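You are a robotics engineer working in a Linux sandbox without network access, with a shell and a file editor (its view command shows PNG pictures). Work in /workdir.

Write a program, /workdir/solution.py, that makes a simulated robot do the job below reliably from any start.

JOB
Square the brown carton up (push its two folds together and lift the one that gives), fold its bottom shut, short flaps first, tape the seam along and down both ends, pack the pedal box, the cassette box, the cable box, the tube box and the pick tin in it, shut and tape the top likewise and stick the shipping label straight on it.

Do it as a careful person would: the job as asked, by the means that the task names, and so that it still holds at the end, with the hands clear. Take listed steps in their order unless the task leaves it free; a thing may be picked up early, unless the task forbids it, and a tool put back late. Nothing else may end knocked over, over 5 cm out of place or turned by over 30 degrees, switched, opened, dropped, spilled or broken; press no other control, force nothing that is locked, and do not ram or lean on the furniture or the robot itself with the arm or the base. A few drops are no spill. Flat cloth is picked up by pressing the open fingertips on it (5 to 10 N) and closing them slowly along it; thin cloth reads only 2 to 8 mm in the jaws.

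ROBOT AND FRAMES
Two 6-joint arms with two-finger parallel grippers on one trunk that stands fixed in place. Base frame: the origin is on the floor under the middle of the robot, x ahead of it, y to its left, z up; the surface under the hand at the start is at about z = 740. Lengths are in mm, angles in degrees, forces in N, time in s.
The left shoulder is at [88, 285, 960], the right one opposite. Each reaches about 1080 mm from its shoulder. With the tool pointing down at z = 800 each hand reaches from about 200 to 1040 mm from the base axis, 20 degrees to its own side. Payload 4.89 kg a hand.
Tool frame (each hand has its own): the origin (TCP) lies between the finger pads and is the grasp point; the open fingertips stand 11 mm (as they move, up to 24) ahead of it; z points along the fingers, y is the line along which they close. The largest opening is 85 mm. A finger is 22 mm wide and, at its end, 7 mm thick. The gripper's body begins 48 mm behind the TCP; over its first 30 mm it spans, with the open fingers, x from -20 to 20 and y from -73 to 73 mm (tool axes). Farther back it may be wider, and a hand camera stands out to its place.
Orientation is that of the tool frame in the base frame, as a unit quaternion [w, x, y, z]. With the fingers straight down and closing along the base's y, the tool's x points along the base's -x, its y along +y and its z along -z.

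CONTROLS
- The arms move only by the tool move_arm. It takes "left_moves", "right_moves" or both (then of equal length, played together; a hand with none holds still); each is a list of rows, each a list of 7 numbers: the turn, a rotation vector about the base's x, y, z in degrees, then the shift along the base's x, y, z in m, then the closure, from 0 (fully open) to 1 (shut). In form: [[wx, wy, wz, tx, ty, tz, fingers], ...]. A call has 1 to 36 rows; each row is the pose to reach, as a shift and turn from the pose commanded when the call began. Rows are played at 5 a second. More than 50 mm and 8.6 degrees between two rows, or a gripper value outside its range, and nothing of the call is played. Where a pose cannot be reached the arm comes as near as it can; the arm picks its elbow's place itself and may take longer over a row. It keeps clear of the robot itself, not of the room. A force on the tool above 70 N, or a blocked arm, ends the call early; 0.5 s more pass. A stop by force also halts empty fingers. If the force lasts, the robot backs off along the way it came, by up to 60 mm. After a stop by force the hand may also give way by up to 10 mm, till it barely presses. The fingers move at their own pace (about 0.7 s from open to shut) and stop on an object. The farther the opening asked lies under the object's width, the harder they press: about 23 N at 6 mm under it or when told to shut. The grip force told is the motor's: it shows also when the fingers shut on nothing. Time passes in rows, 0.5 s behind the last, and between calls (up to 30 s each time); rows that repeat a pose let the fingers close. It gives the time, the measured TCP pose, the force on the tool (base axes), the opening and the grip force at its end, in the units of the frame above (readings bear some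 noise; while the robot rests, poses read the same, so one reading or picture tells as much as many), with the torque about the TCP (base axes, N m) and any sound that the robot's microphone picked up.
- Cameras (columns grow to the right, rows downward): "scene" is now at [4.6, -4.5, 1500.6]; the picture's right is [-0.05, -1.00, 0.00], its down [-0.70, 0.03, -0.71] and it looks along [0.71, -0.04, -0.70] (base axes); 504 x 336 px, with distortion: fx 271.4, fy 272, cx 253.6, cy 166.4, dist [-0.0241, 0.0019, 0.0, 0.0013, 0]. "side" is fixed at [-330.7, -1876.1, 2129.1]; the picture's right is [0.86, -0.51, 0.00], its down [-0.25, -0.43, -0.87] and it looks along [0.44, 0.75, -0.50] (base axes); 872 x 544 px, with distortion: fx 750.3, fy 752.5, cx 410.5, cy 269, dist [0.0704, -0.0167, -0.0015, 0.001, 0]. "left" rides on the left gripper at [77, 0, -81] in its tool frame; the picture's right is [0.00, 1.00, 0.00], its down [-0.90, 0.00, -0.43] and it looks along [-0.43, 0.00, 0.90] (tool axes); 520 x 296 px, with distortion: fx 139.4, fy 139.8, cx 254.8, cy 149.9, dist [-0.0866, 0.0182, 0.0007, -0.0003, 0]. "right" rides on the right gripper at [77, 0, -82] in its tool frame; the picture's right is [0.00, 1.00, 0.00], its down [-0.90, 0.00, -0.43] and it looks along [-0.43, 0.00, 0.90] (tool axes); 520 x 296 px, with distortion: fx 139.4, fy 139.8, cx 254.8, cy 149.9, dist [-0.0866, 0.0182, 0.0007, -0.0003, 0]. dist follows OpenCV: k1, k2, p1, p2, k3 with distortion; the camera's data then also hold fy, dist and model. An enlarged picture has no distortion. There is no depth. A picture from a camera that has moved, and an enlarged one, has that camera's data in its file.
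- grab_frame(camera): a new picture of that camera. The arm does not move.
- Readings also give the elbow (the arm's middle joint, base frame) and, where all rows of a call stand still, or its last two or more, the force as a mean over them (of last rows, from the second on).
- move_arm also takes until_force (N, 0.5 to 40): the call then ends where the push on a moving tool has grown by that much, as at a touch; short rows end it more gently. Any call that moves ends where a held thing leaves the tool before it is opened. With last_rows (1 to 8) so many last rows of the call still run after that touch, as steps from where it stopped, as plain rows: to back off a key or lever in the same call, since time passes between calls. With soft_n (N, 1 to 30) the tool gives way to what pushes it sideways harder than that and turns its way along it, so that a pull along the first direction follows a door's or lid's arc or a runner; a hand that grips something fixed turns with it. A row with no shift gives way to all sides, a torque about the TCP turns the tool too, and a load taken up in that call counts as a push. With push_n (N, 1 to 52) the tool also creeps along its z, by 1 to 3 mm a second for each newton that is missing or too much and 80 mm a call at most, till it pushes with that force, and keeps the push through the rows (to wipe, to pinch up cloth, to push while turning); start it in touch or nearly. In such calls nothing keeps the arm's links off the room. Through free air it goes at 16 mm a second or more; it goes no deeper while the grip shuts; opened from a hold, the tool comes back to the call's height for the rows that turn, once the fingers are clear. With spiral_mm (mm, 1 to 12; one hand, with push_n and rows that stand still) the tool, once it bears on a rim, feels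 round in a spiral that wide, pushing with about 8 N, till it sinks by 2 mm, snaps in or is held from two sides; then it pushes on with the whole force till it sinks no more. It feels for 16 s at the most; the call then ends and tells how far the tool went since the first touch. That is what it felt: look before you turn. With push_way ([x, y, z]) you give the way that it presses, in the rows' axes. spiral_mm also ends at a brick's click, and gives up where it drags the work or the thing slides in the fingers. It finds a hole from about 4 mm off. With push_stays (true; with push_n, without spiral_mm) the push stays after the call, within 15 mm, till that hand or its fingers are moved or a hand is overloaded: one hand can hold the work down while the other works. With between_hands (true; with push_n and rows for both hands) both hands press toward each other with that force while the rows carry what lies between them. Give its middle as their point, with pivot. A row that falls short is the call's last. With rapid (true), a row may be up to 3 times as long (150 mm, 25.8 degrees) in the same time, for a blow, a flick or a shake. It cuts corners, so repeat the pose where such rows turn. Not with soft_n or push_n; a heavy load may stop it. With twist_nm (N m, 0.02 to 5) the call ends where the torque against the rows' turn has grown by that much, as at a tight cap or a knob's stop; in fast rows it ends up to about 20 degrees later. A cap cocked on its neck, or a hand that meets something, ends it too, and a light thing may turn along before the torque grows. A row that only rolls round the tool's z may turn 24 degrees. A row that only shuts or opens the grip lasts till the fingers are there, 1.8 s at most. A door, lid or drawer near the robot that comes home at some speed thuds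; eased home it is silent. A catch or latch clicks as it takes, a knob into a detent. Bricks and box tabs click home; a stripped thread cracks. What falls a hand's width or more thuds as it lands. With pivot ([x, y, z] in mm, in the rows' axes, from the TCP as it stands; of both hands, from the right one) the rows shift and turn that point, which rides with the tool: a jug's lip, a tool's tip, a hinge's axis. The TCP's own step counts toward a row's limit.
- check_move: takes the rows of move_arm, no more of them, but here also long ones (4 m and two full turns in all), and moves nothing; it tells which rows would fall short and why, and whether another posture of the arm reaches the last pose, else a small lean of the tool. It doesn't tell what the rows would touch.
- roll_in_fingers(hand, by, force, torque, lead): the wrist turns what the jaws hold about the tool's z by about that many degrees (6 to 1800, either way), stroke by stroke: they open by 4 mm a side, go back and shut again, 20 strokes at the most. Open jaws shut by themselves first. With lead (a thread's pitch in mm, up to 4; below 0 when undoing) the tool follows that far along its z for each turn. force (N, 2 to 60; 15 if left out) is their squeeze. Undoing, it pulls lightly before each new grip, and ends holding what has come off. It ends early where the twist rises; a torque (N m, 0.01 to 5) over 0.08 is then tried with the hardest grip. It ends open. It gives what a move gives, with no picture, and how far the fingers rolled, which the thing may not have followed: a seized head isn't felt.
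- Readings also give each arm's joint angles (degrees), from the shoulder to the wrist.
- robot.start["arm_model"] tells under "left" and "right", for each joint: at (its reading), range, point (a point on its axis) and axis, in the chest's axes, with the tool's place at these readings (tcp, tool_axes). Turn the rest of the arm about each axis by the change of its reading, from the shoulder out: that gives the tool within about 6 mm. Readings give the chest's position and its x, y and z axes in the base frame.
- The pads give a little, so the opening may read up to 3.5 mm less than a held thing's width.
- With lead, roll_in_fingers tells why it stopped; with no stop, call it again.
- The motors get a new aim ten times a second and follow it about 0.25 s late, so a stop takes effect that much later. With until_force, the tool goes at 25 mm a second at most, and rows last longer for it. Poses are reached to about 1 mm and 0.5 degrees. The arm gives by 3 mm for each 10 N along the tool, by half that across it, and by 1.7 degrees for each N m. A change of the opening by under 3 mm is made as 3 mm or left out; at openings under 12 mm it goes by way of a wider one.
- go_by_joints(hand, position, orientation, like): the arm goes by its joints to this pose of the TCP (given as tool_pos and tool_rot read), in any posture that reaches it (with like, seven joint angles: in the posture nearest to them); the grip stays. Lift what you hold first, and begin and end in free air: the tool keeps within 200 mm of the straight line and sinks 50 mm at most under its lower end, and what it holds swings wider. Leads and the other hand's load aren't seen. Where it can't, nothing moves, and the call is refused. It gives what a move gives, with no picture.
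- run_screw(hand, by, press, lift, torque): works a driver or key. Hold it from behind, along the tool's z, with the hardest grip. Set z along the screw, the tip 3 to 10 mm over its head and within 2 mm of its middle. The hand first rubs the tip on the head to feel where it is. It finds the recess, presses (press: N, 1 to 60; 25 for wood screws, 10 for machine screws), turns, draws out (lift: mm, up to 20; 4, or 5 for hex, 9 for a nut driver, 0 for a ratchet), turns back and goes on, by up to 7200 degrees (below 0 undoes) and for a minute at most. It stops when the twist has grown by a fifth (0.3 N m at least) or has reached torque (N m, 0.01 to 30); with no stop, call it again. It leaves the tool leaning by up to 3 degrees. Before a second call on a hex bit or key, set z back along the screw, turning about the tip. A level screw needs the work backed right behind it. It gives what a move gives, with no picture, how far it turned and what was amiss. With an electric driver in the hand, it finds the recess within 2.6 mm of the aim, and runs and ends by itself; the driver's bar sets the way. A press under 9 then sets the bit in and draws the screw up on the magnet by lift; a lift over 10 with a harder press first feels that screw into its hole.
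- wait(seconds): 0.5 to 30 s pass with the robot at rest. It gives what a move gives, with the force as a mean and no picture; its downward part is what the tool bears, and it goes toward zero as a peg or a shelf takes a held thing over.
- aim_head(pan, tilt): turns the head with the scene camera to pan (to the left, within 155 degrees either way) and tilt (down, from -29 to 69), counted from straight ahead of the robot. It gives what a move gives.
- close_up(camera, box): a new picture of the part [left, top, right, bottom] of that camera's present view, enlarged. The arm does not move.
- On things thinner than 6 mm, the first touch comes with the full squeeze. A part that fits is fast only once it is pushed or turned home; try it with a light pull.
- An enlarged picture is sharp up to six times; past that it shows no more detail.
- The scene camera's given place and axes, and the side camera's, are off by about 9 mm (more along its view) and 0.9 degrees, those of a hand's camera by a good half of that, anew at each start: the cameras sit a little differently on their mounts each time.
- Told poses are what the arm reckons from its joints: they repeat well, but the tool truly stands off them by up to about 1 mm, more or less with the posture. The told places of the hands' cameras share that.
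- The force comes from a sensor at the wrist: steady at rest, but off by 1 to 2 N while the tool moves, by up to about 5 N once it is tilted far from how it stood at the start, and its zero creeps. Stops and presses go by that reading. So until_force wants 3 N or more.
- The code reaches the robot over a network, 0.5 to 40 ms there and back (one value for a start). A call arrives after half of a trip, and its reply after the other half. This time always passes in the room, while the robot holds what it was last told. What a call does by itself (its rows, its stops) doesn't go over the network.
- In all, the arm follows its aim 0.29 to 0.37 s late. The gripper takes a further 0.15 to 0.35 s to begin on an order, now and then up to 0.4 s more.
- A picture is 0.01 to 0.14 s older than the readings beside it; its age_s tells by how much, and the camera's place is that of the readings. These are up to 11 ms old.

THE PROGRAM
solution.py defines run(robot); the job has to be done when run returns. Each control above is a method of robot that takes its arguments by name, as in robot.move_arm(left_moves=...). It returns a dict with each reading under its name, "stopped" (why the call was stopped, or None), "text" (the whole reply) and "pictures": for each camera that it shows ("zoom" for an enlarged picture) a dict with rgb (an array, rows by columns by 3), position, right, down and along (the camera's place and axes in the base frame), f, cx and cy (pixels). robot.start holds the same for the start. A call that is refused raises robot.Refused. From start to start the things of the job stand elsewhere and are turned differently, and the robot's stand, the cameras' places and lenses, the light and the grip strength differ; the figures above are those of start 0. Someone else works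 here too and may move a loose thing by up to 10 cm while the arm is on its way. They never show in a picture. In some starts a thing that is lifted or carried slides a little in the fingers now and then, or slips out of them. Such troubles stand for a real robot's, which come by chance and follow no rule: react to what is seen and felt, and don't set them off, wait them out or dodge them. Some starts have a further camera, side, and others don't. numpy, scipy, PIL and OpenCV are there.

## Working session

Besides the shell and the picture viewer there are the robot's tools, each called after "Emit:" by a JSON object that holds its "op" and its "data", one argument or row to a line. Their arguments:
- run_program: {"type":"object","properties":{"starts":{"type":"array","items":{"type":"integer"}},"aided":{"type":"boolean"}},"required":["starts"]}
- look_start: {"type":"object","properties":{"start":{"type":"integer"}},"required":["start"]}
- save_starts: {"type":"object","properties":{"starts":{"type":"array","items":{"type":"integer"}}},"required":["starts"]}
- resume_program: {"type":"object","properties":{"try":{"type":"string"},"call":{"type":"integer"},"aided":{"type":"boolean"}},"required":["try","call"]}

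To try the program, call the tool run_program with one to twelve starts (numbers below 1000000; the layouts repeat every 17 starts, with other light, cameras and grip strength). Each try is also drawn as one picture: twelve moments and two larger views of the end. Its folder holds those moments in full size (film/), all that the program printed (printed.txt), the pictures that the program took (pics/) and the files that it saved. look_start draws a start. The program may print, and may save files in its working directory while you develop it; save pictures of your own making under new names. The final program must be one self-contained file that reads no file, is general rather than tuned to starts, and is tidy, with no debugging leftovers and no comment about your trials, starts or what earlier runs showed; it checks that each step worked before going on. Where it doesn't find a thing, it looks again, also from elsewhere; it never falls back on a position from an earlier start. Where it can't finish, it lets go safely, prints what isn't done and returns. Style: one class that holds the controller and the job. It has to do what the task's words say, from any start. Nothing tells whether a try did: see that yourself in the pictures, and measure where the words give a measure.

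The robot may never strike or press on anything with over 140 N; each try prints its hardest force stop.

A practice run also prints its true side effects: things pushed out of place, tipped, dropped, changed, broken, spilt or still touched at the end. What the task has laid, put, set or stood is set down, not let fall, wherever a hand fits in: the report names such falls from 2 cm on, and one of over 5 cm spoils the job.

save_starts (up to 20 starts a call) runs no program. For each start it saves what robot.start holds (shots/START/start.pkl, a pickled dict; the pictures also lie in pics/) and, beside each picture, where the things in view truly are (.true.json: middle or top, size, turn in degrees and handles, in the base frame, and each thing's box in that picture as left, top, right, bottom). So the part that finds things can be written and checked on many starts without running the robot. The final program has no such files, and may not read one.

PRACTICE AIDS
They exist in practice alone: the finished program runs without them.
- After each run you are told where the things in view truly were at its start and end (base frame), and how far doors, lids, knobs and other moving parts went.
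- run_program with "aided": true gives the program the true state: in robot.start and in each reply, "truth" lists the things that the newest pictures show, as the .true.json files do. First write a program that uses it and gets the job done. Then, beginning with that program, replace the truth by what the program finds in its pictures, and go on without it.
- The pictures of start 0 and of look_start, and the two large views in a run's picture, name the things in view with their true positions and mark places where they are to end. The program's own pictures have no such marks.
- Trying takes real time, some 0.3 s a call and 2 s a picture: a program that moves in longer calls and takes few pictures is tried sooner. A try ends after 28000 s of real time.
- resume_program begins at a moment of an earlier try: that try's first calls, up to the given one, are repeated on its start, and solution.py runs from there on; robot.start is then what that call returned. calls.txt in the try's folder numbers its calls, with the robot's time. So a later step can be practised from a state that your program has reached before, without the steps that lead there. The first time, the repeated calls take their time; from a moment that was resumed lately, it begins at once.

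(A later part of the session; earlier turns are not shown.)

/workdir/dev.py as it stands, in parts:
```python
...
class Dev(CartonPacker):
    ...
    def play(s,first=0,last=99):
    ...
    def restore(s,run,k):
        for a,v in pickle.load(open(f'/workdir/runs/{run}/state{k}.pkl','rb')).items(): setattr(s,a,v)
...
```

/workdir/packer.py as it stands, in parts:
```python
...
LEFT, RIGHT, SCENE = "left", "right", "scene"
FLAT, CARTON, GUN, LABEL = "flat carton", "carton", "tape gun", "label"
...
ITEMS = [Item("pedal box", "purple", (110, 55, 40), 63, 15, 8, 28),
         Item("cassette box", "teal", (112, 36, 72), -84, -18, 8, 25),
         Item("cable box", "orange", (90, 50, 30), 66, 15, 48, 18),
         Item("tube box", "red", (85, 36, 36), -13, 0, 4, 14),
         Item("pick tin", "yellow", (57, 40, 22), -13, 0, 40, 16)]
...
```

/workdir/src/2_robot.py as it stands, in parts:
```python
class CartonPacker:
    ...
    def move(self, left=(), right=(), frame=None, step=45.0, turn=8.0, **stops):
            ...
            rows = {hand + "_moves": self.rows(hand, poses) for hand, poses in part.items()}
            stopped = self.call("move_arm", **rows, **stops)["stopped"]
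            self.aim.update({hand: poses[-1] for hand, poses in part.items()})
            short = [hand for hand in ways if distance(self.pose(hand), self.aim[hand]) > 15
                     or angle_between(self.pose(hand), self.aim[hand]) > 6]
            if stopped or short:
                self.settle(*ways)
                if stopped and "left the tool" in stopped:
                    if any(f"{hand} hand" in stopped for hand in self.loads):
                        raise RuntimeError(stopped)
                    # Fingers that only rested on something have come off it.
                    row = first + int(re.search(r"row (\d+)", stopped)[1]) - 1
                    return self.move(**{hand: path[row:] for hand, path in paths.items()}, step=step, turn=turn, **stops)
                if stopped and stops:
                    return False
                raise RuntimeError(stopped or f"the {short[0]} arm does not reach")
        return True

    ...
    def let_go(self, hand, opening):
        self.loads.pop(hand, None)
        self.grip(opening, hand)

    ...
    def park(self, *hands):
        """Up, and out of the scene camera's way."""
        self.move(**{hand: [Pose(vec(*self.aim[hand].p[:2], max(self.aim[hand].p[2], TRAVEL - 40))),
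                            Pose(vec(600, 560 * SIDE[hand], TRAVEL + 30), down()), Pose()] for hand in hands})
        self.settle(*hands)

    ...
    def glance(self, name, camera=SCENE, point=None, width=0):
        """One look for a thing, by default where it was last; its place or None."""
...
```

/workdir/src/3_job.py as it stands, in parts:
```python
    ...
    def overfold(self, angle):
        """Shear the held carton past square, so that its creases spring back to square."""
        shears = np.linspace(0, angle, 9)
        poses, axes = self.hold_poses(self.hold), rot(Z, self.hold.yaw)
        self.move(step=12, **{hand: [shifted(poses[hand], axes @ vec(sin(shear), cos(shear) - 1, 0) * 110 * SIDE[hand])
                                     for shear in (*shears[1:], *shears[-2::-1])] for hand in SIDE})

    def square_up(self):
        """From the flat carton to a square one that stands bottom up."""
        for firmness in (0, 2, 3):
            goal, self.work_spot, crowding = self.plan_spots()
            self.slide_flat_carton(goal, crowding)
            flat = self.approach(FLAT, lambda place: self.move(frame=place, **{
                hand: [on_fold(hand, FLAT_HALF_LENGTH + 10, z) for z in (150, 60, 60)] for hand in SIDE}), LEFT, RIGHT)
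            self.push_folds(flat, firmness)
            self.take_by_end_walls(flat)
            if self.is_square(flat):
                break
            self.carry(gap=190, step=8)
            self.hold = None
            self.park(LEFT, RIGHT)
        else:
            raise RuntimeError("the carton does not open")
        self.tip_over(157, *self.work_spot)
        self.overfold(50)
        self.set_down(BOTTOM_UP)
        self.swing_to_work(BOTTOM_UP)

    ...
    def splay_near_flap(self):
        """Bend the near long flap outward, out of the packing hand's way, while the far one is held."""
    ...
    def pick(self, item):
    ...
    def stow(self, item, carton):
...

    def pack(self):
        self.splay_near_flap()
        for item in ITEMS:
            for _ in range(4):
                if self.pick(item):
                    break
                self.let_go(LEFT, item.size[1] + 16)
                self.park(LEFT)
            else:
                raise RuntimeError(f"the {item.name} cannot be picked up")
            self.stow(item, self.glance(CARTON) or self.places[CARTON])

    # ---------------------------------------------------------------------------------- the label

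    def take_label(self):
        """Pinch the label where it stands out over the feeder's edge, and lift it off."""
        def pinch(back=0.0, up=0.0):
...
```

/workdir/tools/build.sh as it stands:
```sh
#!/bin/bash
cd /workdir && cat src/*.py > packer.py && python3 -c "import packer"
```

Emit:
{"op": "run_program", "data": {
  "starts": [0],
  "aided": true
}}

```text
start 0: the program ran to its end; ended at 347 s after 220 calls; force stops 0; side effects: none; picture: runs/057_start0/film.png
truly, at the start (base frame, mm): pedal box middle [830.0, 388.0, 764.0], turned -84.0 degrees; brown carton inside top [718.0, 59.0, 818.0], turned -93.0 degrees; cassette box middle [740.0, 383.0, 780.0], turned -89.0 degrees; cable box middle [645.0, 387.0, 759.0], turned -83.0 degrees; tube box middle [807.0, 275.0, 762.0], turned 1.0 degrees; pick tin middle [667.0, 273.0, 755.0], turned 7.0 degrees; shipping label middle [735.0, -451.0, 815.0], turned -74.0 degrees; brown carton right bottom flap middle [670.0, -124.0, 744.0], turned to -0.0 degrees (shut 90.0, open 0.0); brown carton back bottom flap middle [667.0, -89.0, 751.0], turned to 0.0 degrees (shut 90.0, open 0.0); red tape gun middle [756.0, -267.0, 769.0], turned -5.0 degrees; brown carton back wall middle [756.0, -93.0, 751.0], turned to 178.0 degrees (shut 90.0, open 0.0); white order tray middle [738.0, 343.0, 746.0], turned -87.0 degrees; brown carton back top flap middle [845.0, -97.0, 751.0], turned to 0.0 degrees (shut 90.0, open 0.0); brown carton front bottom flap middle [674.0, 61.0, 742.0], turned to 0.0 degrees (shut 90.0, open 0.0); label feeder middle [738.0, -451.0, 777.0], turned -74.0 degrees; brown carton left bottom flap middle [680.0, 96.0, 748.0], turned to 0.0 degrees (shut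 90.0, open 0.0)
truly, at the end (base frame, mm): brown carton middle [756.0, 45.0, 792.0], turned -40.0 degrees; pedal box middle [666.0, 28.0, 767.0], turned 51.0 degrees; brown carton inside top [707.0, -14.0, 748.0], turned -40.0 degrees; cassette box middle [739.0, 383.0, 780.0], turned -89.0 degrees; cable box middle [645.0, 387.0, 759.0], turned -83.0 degrees; tube box middle [807.0, 275.0, 762.0], turned 1.0 degrees; pick tin middle [667.0, 273.0, 755.0], turned 7.0 degrees; shipping label middle [735.0, -451.0, 815.0], turned -74.0 degrees; white order tray middle [738.0, 343.0, 746.0], turned -87.0 degrees; brown carton front top flap middle [755.0, 45.0, 881.0], turned to 0.2 degrees (shut 90.0, open 0.0); label feeder middle [738.0, -451.0, 777.0], turned -74.0 degrees; brown carton left top flap middle [623.0, 55.0, 877.0], turned to 0.0 degrees (shut 90.0, open 0.0); brown carton left wall middle [623.0, 55.0, 792.0], turned to 87.6 degrees (shut 90.0, open 0.0); brown carton left bottom flap middle [653.0, 32.0, 745.0], turned to 89.7 degrees (shut 90.0, open 0.0); brown carton front bottom flap middle [731.0, 16.0, 742.0], turned to 90.1 degrees (shut 90.0, open 0.0)
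truly, parts that move: brown carton right bottom flap turns from 90 (shut) to 0 (open) degrees: -0 at the start, -0 to 98.9 on the way, 89.7 at the end; brown carton back bottom flap turns from 90 (shut) to 0 (open) degrees: 0 at the start, -0.7 to 90.3 on the way, 90 at the end; brown carton back wall turns from 90 (shut) to 0 (open) degrees: 178 at the start, 88.7 to 178 on the way, 92.4 at the end; brown carton back top flap turns from 90 (shut) to 0 (open) degrees: 0 at the start, -38.2 to 1.7 on the way, -33.6 at the end; brown carton front bottom flap turns from 90 (shut) to 0 (open) degrees: 0 at the start, -1.5 to 90.3 on the way, 90.1 at the end; brown carton left bottom flap turns from 90 (shut) to 0 (open) degrees: 0 at the start, 0 to 98.7 on the way, 89.7 at the end; brown carton left wall turns from 90 (shut) to 0 (open) degrees: 2 at the start, 2 to 91.3 on the way, 87.6 at the end; brown carton left top flap turns from 90 (shut) to 0 (open) degrees: 0 at the start, 0 to 0 on the way, 0 at the end
[42] t=20 mounts [ 9.9  7.1 16.5 -0.   0.6 -0.5 -1.1  2.9 -1.6  0.1 -0.3  0.3 -3.4  4.7 -3.4  0.1 -0.1 -0.2]
[54] t=36 DONE 0 look the table over real 47 (wall 2.0)
[71] t=56 flat err (-2.2,0.1,0.6)
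[79] t=77 square [ 4.4 -0.8  0. ] 1.75 0.86 9.0
[94] t=100 DONE 1 square the carton up real 117 (wall 88.4)
[101] t=114 short flaps
[103] t=122 long1
[104] t=126 B presses
[105] t=131 long2
[109] t=139 held [ 0.7 -0.7 -7.4]
[111] t=141 held 5.4 [  2.5  -0.1 -14.6]
[112] t=141 DONE 2 fold the bottom shut real 162 (wall 87.5)
[124] t=162 far wall [-0.5  5.6  0.1] 2.3
[128] t=169 top [-0.1 -0.1 -6.1] [47.4  0.   2. ]
[129] t=173 mid True [-0.2  0.4 -7.7]
[132] t=181 side hold 1.70 [ -0.7   0.3 -14.6]
[133] t=186 end True [-0.2 -1.3 -6.1]
[137] t=193 near wall [-0.2 -6.5 -0.6] -5.7
[138] t=196 down [ 0.1 -6.4 -1.1]
[141] heard: snap
[141] t=199 cut 44 [-0.6 -4.7  0.7]
[143] STOP stopped in row 2 (left hand): the held thing left the tool; the commanded pose is now the measured one
[152] t=224 tape ([13. 16. 40.] [24. 25. 28.])
[152] t=224 DONE 3 tape the bottom real 275 (wall 87.5)
[185] t=281 DONE 4 turn the carton upright real 330 (wall 87.6)
[207] t=325 pedal box [ 0.5 -0.6 -0.9]
[220] STOP stopped in row 7 (left hand): the held thing left the tool; the commanded pose is now the measured one
[220] heard: thud
s[CARTON])
    ~~~~~~~~~^^^^^^^^^^^^^^^^^^^^^^^^^^^^^^^^^^^^^^^^^^^^^^^^^^
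  File "/workdir/packer.py", line 1230, in stow
    self.go(LEFT, self.off(LEFT, Z * 80), Pose(reachable(LEFT, vec(*self.aim[LEFT].p[:2], 275))), placed(carton, entry))
    ~~~~~~~^^^^^^^^^^^^^^^^^^^^^^^^^^^^^^^^^^^^^^^^^^^^^^^^^^^^^^^^^^^^^^^^^^^^^^^^^^^^^^^^^^^^^^^^^^^^^^^^^^^^^^^^^^^^^
  File "/workdir/packer.py", line 632, in go
    return self.move(**{hand: way}, **options)
           ~~~~~~~~~^^^^^^^^^^^^^^^^^^^^^^^^^^
  File "/workdir/packer.py", line 622, in move
    raise RuntimeError(stopped)
RuntimeError: stopped in row 7 (left hand): the held thing left the tool; the commanded pose is now the measured one
```

View /workdir/runs/057_start0/film.png

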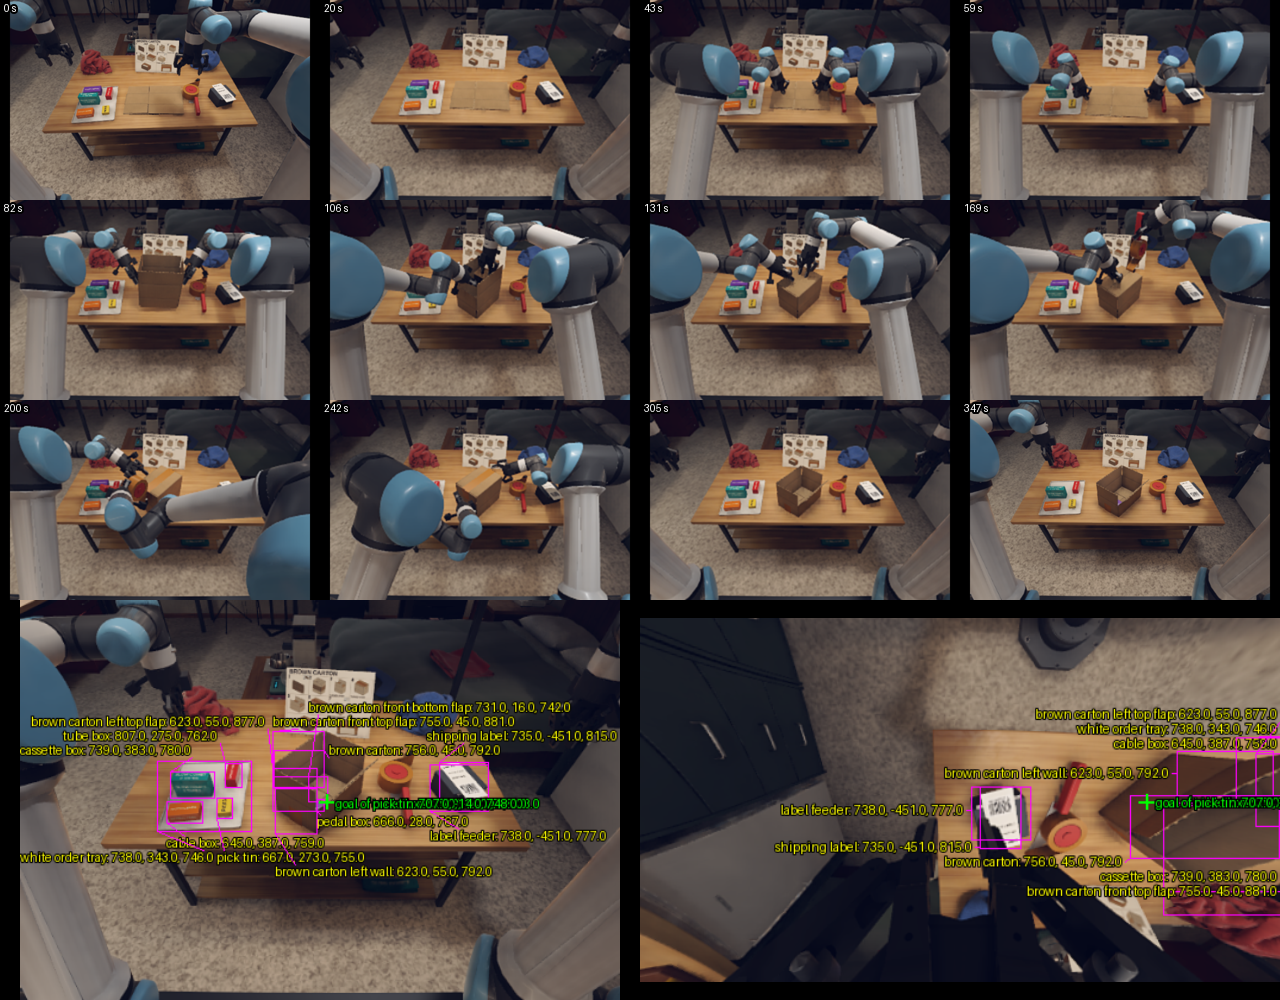

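```bash
cd /workdir && tail -16 runs/057_start0/calls.txt | tr '\n' ';'
```

```text
205 320.8 s move_arm;206 323.0 s move_arm;207 325.0 s move_arm;208 327.3 s move_arm;209 329.0 s move_arm;210 330.7 s move_arm;211 334.6 s move_arm;212 334.6 s close_up;213 338.4 s move_arm;214 338.4 s close_up;215 339.5 s move_arm;216 341.5 s move_arm;217 343.6 s move_arm;218 344.6 s move_arm;219 344.6 s close_up;220 346.6 s move_arm;
```

```bash
cd /workdir && python3 - <<'EOF'
p='src/2_robot.py'; s=open(p).read()
s=s.replace("""                    if any(f"{hand} hand" in stopped for hand in self.loads):
                        raise RuntimeError(stopped)
""","""                    for hand in ways:
                        if hand in self.loads and f"{hand} hand" in stopped:
                            raise LookupError(f"the {self.loads.pop(hand)} slipped out of the fingers")
""")
open(p,'w').write(s)
p='src/3_job.py'; s=open(p).read()
a=s.index("    def pack(self):"); b=s.index("    # ---------------------------------------------------------------------------------- the label")
s=s[:a]+'''    def pack(self):
        self.splay_near_flap()
        for item in ITEMS:
            for _ in range(5):
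                try:
                    if self.pick(item):
                        self.stow(item, self.glance(CARTON) or self.places[CARTON])
                        break
                except LookupError as slip:
                    print(slip)
                self.let_go(LEFT, item.size[1] + 16)
                self.park(LEFT)
            else:
                raise RuntimeError(f"the {item.name} cannot be picked up")

'''+s[b:]
s=s.replace("self.overfold(50)","self.overfold(52)")
open(p,'w').write(s)
EOF
tools/build.sh; cat > solution.py <<'EOF'
import sys; sys.path.insert(0,'/workdir')
from dev import *
def run(robot):
    s=Dev(robot); s.restore('057_start0',4); s.play(5)
EOF
```

```text
(no output)
```

Emit:
{"op": "resume_program", "data": {
  "try": "057_start0",
  "call": 185,
  "aided": true
}}

```text
start 0: the program ran to its end; ended at 899 s after 576 calls; force stops 0; side effects: wj carton back top is still touched; wj carton front top is still touched; picture: runs/058_start0/film.png
truly, at the start (base frame, mm): pedal box middle [830.0, 388.0, 764.0], turned -84.0 degrees; brown carton inside top [718.0, 59.0, 818.0], turned -93.0 degrees; cassette box middle [740.0, 383.0, 780.0], turned -89.0 degrees; cable box middle [645.0, 387.0, 759.0], turned -83.0 degrees; tube box middle [807.0, 275.0, 762.0], turned 1.0 degrees; pick tin middle [667.0, 273.0, 755.0], turned 7.0 degrees; shipping label middle [735.0, -451.0, 815.0], turned -74.0 degrees; brown carton right bottom flap middle [670.0, -124.0, 744.0], turned to -0.0 degrees (shut 90.0, open 0.0); brown carton back bottom flap middle [667.0, -89.0, 751.0], turned to 0.0 degrees (shut 90.0, open 0.0); red tape gun middle [756.0, -267.0, 769.0], turned -5.0 degrees; brown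 carton back wall middle [756.0, -93.0, 751.0], turned to 178.0 degrees (shut 90.0, open 0.0); white order tray middle [738.0, 343.0, 746.0], turned -87.0 degrees; brown carton back top flap middle [845.0, -97.0, 751.0], turned to 0.0 degrees (shut 90.0, open 0.0); brown carton front bottom flap middle [674.0, 61.0, 742.0], turned to 0.0 degrees (shut 90.0, open 0.0); label feeder middle [738.0, -451.0, 777.0], turned -74.0 degrees; brown carton left bottom flap middle [680.0, 96.0, 748.0], turned to 0.0 degrees (shut 90.0, open 0.0)
truly, at the end (base frame, mm): pedal box middle [669.0, 26.0, 767.0], turned 67.0 degrees; brown carton inside top [720.0, -2.0, 748.0], turned -23.0 degrees; cassette box middle [799.0, -30.0, 783.0], turned 66.0 degrees; cable box middle [665.0, 29.0, 802.0], turned 67.0 degrees; tube box middle [739.0, 2.0, 761.0], turned 67.0 degrees; pick tin middle [739.0, 3.0, 790.0], turned 66.0 degrees; shipping label middle [735.0, -451.0, 815.0], turned -74.0 degrees; brown carton left top flap middle [655.0, 27.0, 839.0], turned to 90.0 degrees (shut 90.0, open 0.0); brown carton back top flap middle [710.0, -40.0, 843.0], turned to 90.2 degrees (shut 90.0, open 0.0); brown carton front top flap middle [735.0, 33.0, 843.0], turned to 90.3 degrees (shut 90.0, open 0.0); brown carton left wall middle [620.0, 40.0, 792.0], turned to 87.7 degrees (shut 90.0, open 0.0); brown carton back wall middle [695.0, -75.0, 792.0], turned to 92.3 degrees (shut 90.0, open 0.0); brown carton right top flap middle [790.0, -33.0, 839.0], turned to 90.0 degrees (shut 90.0, open 0.0); brown carton left bottom flap middle [655.0, 27.0, 745.0], turned to 89.7 degrees (shut 90.0, open 0.0); brown carton back bottom flap middle [710.0, -40.0, 742.0], turned to 90.0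 degrees (shut 90.0, open 0.0); brown carton front bottom flap middle [735.0, 33.0, 742.0], turned to 90.0 degrees (shut 90.0, open 0.0)
truly, parts that move: brown carton right bottom flap turns from 90 (shut) to 0 (open) degrees: -0 at the start, -0 to 98.9 on the way, 89.7 at the end; brown carton back bottom flap turns from 90 (shut) to 0 (open) degrees: 0 at the start, -0.7 to 90.3 on the way, 90 at the end; brown carton back wall turns from 90 (shut) to 0 (open) degrees: 178 at the start, 88.7 to 178 on the way, 92.3 at the end; brown carton back top flap turns from 90 (shut) to 0 (open) degrees: 0 at the start, -38.4 to 90.3 on the way, 90.2 at the end; brown carton front bottom flap turns from 90 (shut) to 0 (open) degrees: 0 at the start, -1.5 to 90.3 on the way, 90 at the end; brown carton left bottom flap turns from 90 (shut) to 0 (open) degrees: 0 at the start, 0 to 98.7 on the way, 89.7 at the end; brown carton left wall turns from 90 (shut) to 0 (open) degrees: 2 at the start, 2 to 91.3 on the way, 87.7 at the end; brown carton left top flap turns from 90 (shut) to 0 (open) degrees: 0 at the start, 0 to 99.2 on the way, 90 at the end
[22] t=327 pedal box [ 0.  -0.8 -0.8]
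[35] STOP stopped in row 7 (left hand): the held thing left the tool; the commanded pose is now the measured one
[35] heard: thud
the cassette box slipped out of the fingers
[48] t=372 cassette box [-1.8  1.6  3.7]
[63] t=400 cable box [ 2.7 -1.5  6.1]
[78] t=425 tube box [ 0.8 -0.2  0.9]
[102] t=466 pick tin [ 0.6 -0.5 -0.6]
[106] t=475 DONE 5 pack the five things real 177 (wall 87.6)
[113] t=492 short flaps
[115] t=500 long1
[116] t=504 B presses
[117] t=511 long2
[121] t=518 held [ 0.9 -1.5 -7.4]
[123] t=523 held 5.5 [  2.9  -1.4 -14.6]
[124] t=523 DONE 6 fold the top shut real 233 (wall 87.6)
[143] t=538 MISS tape gun (665,-265,-10.2) 0.69
[159] t=557 MISS tape gun (665,-253,-16.5) 0.70
[322] t=683 MISS tape gun (765,-181,-75.0) 0.67
[340] t=702 MISS tape gun (768,-181,-75.6) 0.68
[358] t=720 MISS tape gun (771,-182,-76.2) 0.68
[376] t=739 MISS tape gun (774,-181,-76.9) 0.67
[394] t=758 MISS tape gun (778,-182,-77.9) 0.67
[405] t=774 MISS tape gun (780,-183,-78.6) 0.69
[414] t=777 MISS tape gun (780,-182,-78.6) 0.67
[430] t=793 MISS tape gun (784,-183,-79.4) 0.69
[434] t=795 MISS tape gun (784,-182,-79.4) 0.67
[450] t=812 MISS tape gun (787,-181,-79.9) 0.69
[454] t=814 MISS tape gun (787,-181,-79.9) 0.66
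[472] t=833 MISS tape gun (790,-182,-80.7) 0.66
[490] t=851 MISS tape gun (796,-182,-82.0) 0.65
[501] t=868 MISS tape gun (801,-183,-84.0) 0.68
[508] t=868 MISS tape gun (801,-182,-83.5) 0.68
[510] t=868 MISS tape gun (801,-182,-83.7) 0.69
[512] t=868 MISS tape gun (802,-183,-83.7) 0.68
[514] t=868 MISS tape gun (802,-182,-83.7) 0.69
[515] t=868 MISS tape gun
y: step()
         ~~~~^^
  File "/workdir/packer.py", line 1197, in tape
    self.run_tape(self.take_gun())
                  ~~~~~~~~~~~~~^^
  File "/workdir/packer.py", line 1125, in take_gun
    grip = placed(self.approach(GUN, hover, RIGHT), gun_grip())
                  ~~~~~~~~~~~~~^^^^^^^^^^^^^^^^^^^
  File "/workdir/packer.py", line 718, in approach
    hover(place)
    ~~~~~^^^^^^^
  File "/workdir/packer.py", line 1119, in hover
    while self.within_wrist_range(place) is not place:
          ~~~~~~~~~~~~~~~~~~~~~~~^^^^^^^
  File "/workdir/packer.py", line 1114, in within_wrist_range
    raise RuntimeError("the tape gun is out of reach")
RuntimeError: the tape gun is out of reach
```

```bash
cd /workdir && ls && wc -l src/*.py
```

```text
__pycache__
dev.py
grip.pkl
kin.py
lib.py
packer.py
pics
runs
shots
solution.py
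src
stages.py
start0
tmp
tools
  549 src/1_head.py
  259 src/2_robot.py
  511 src/3_job.py
 1319 total
```

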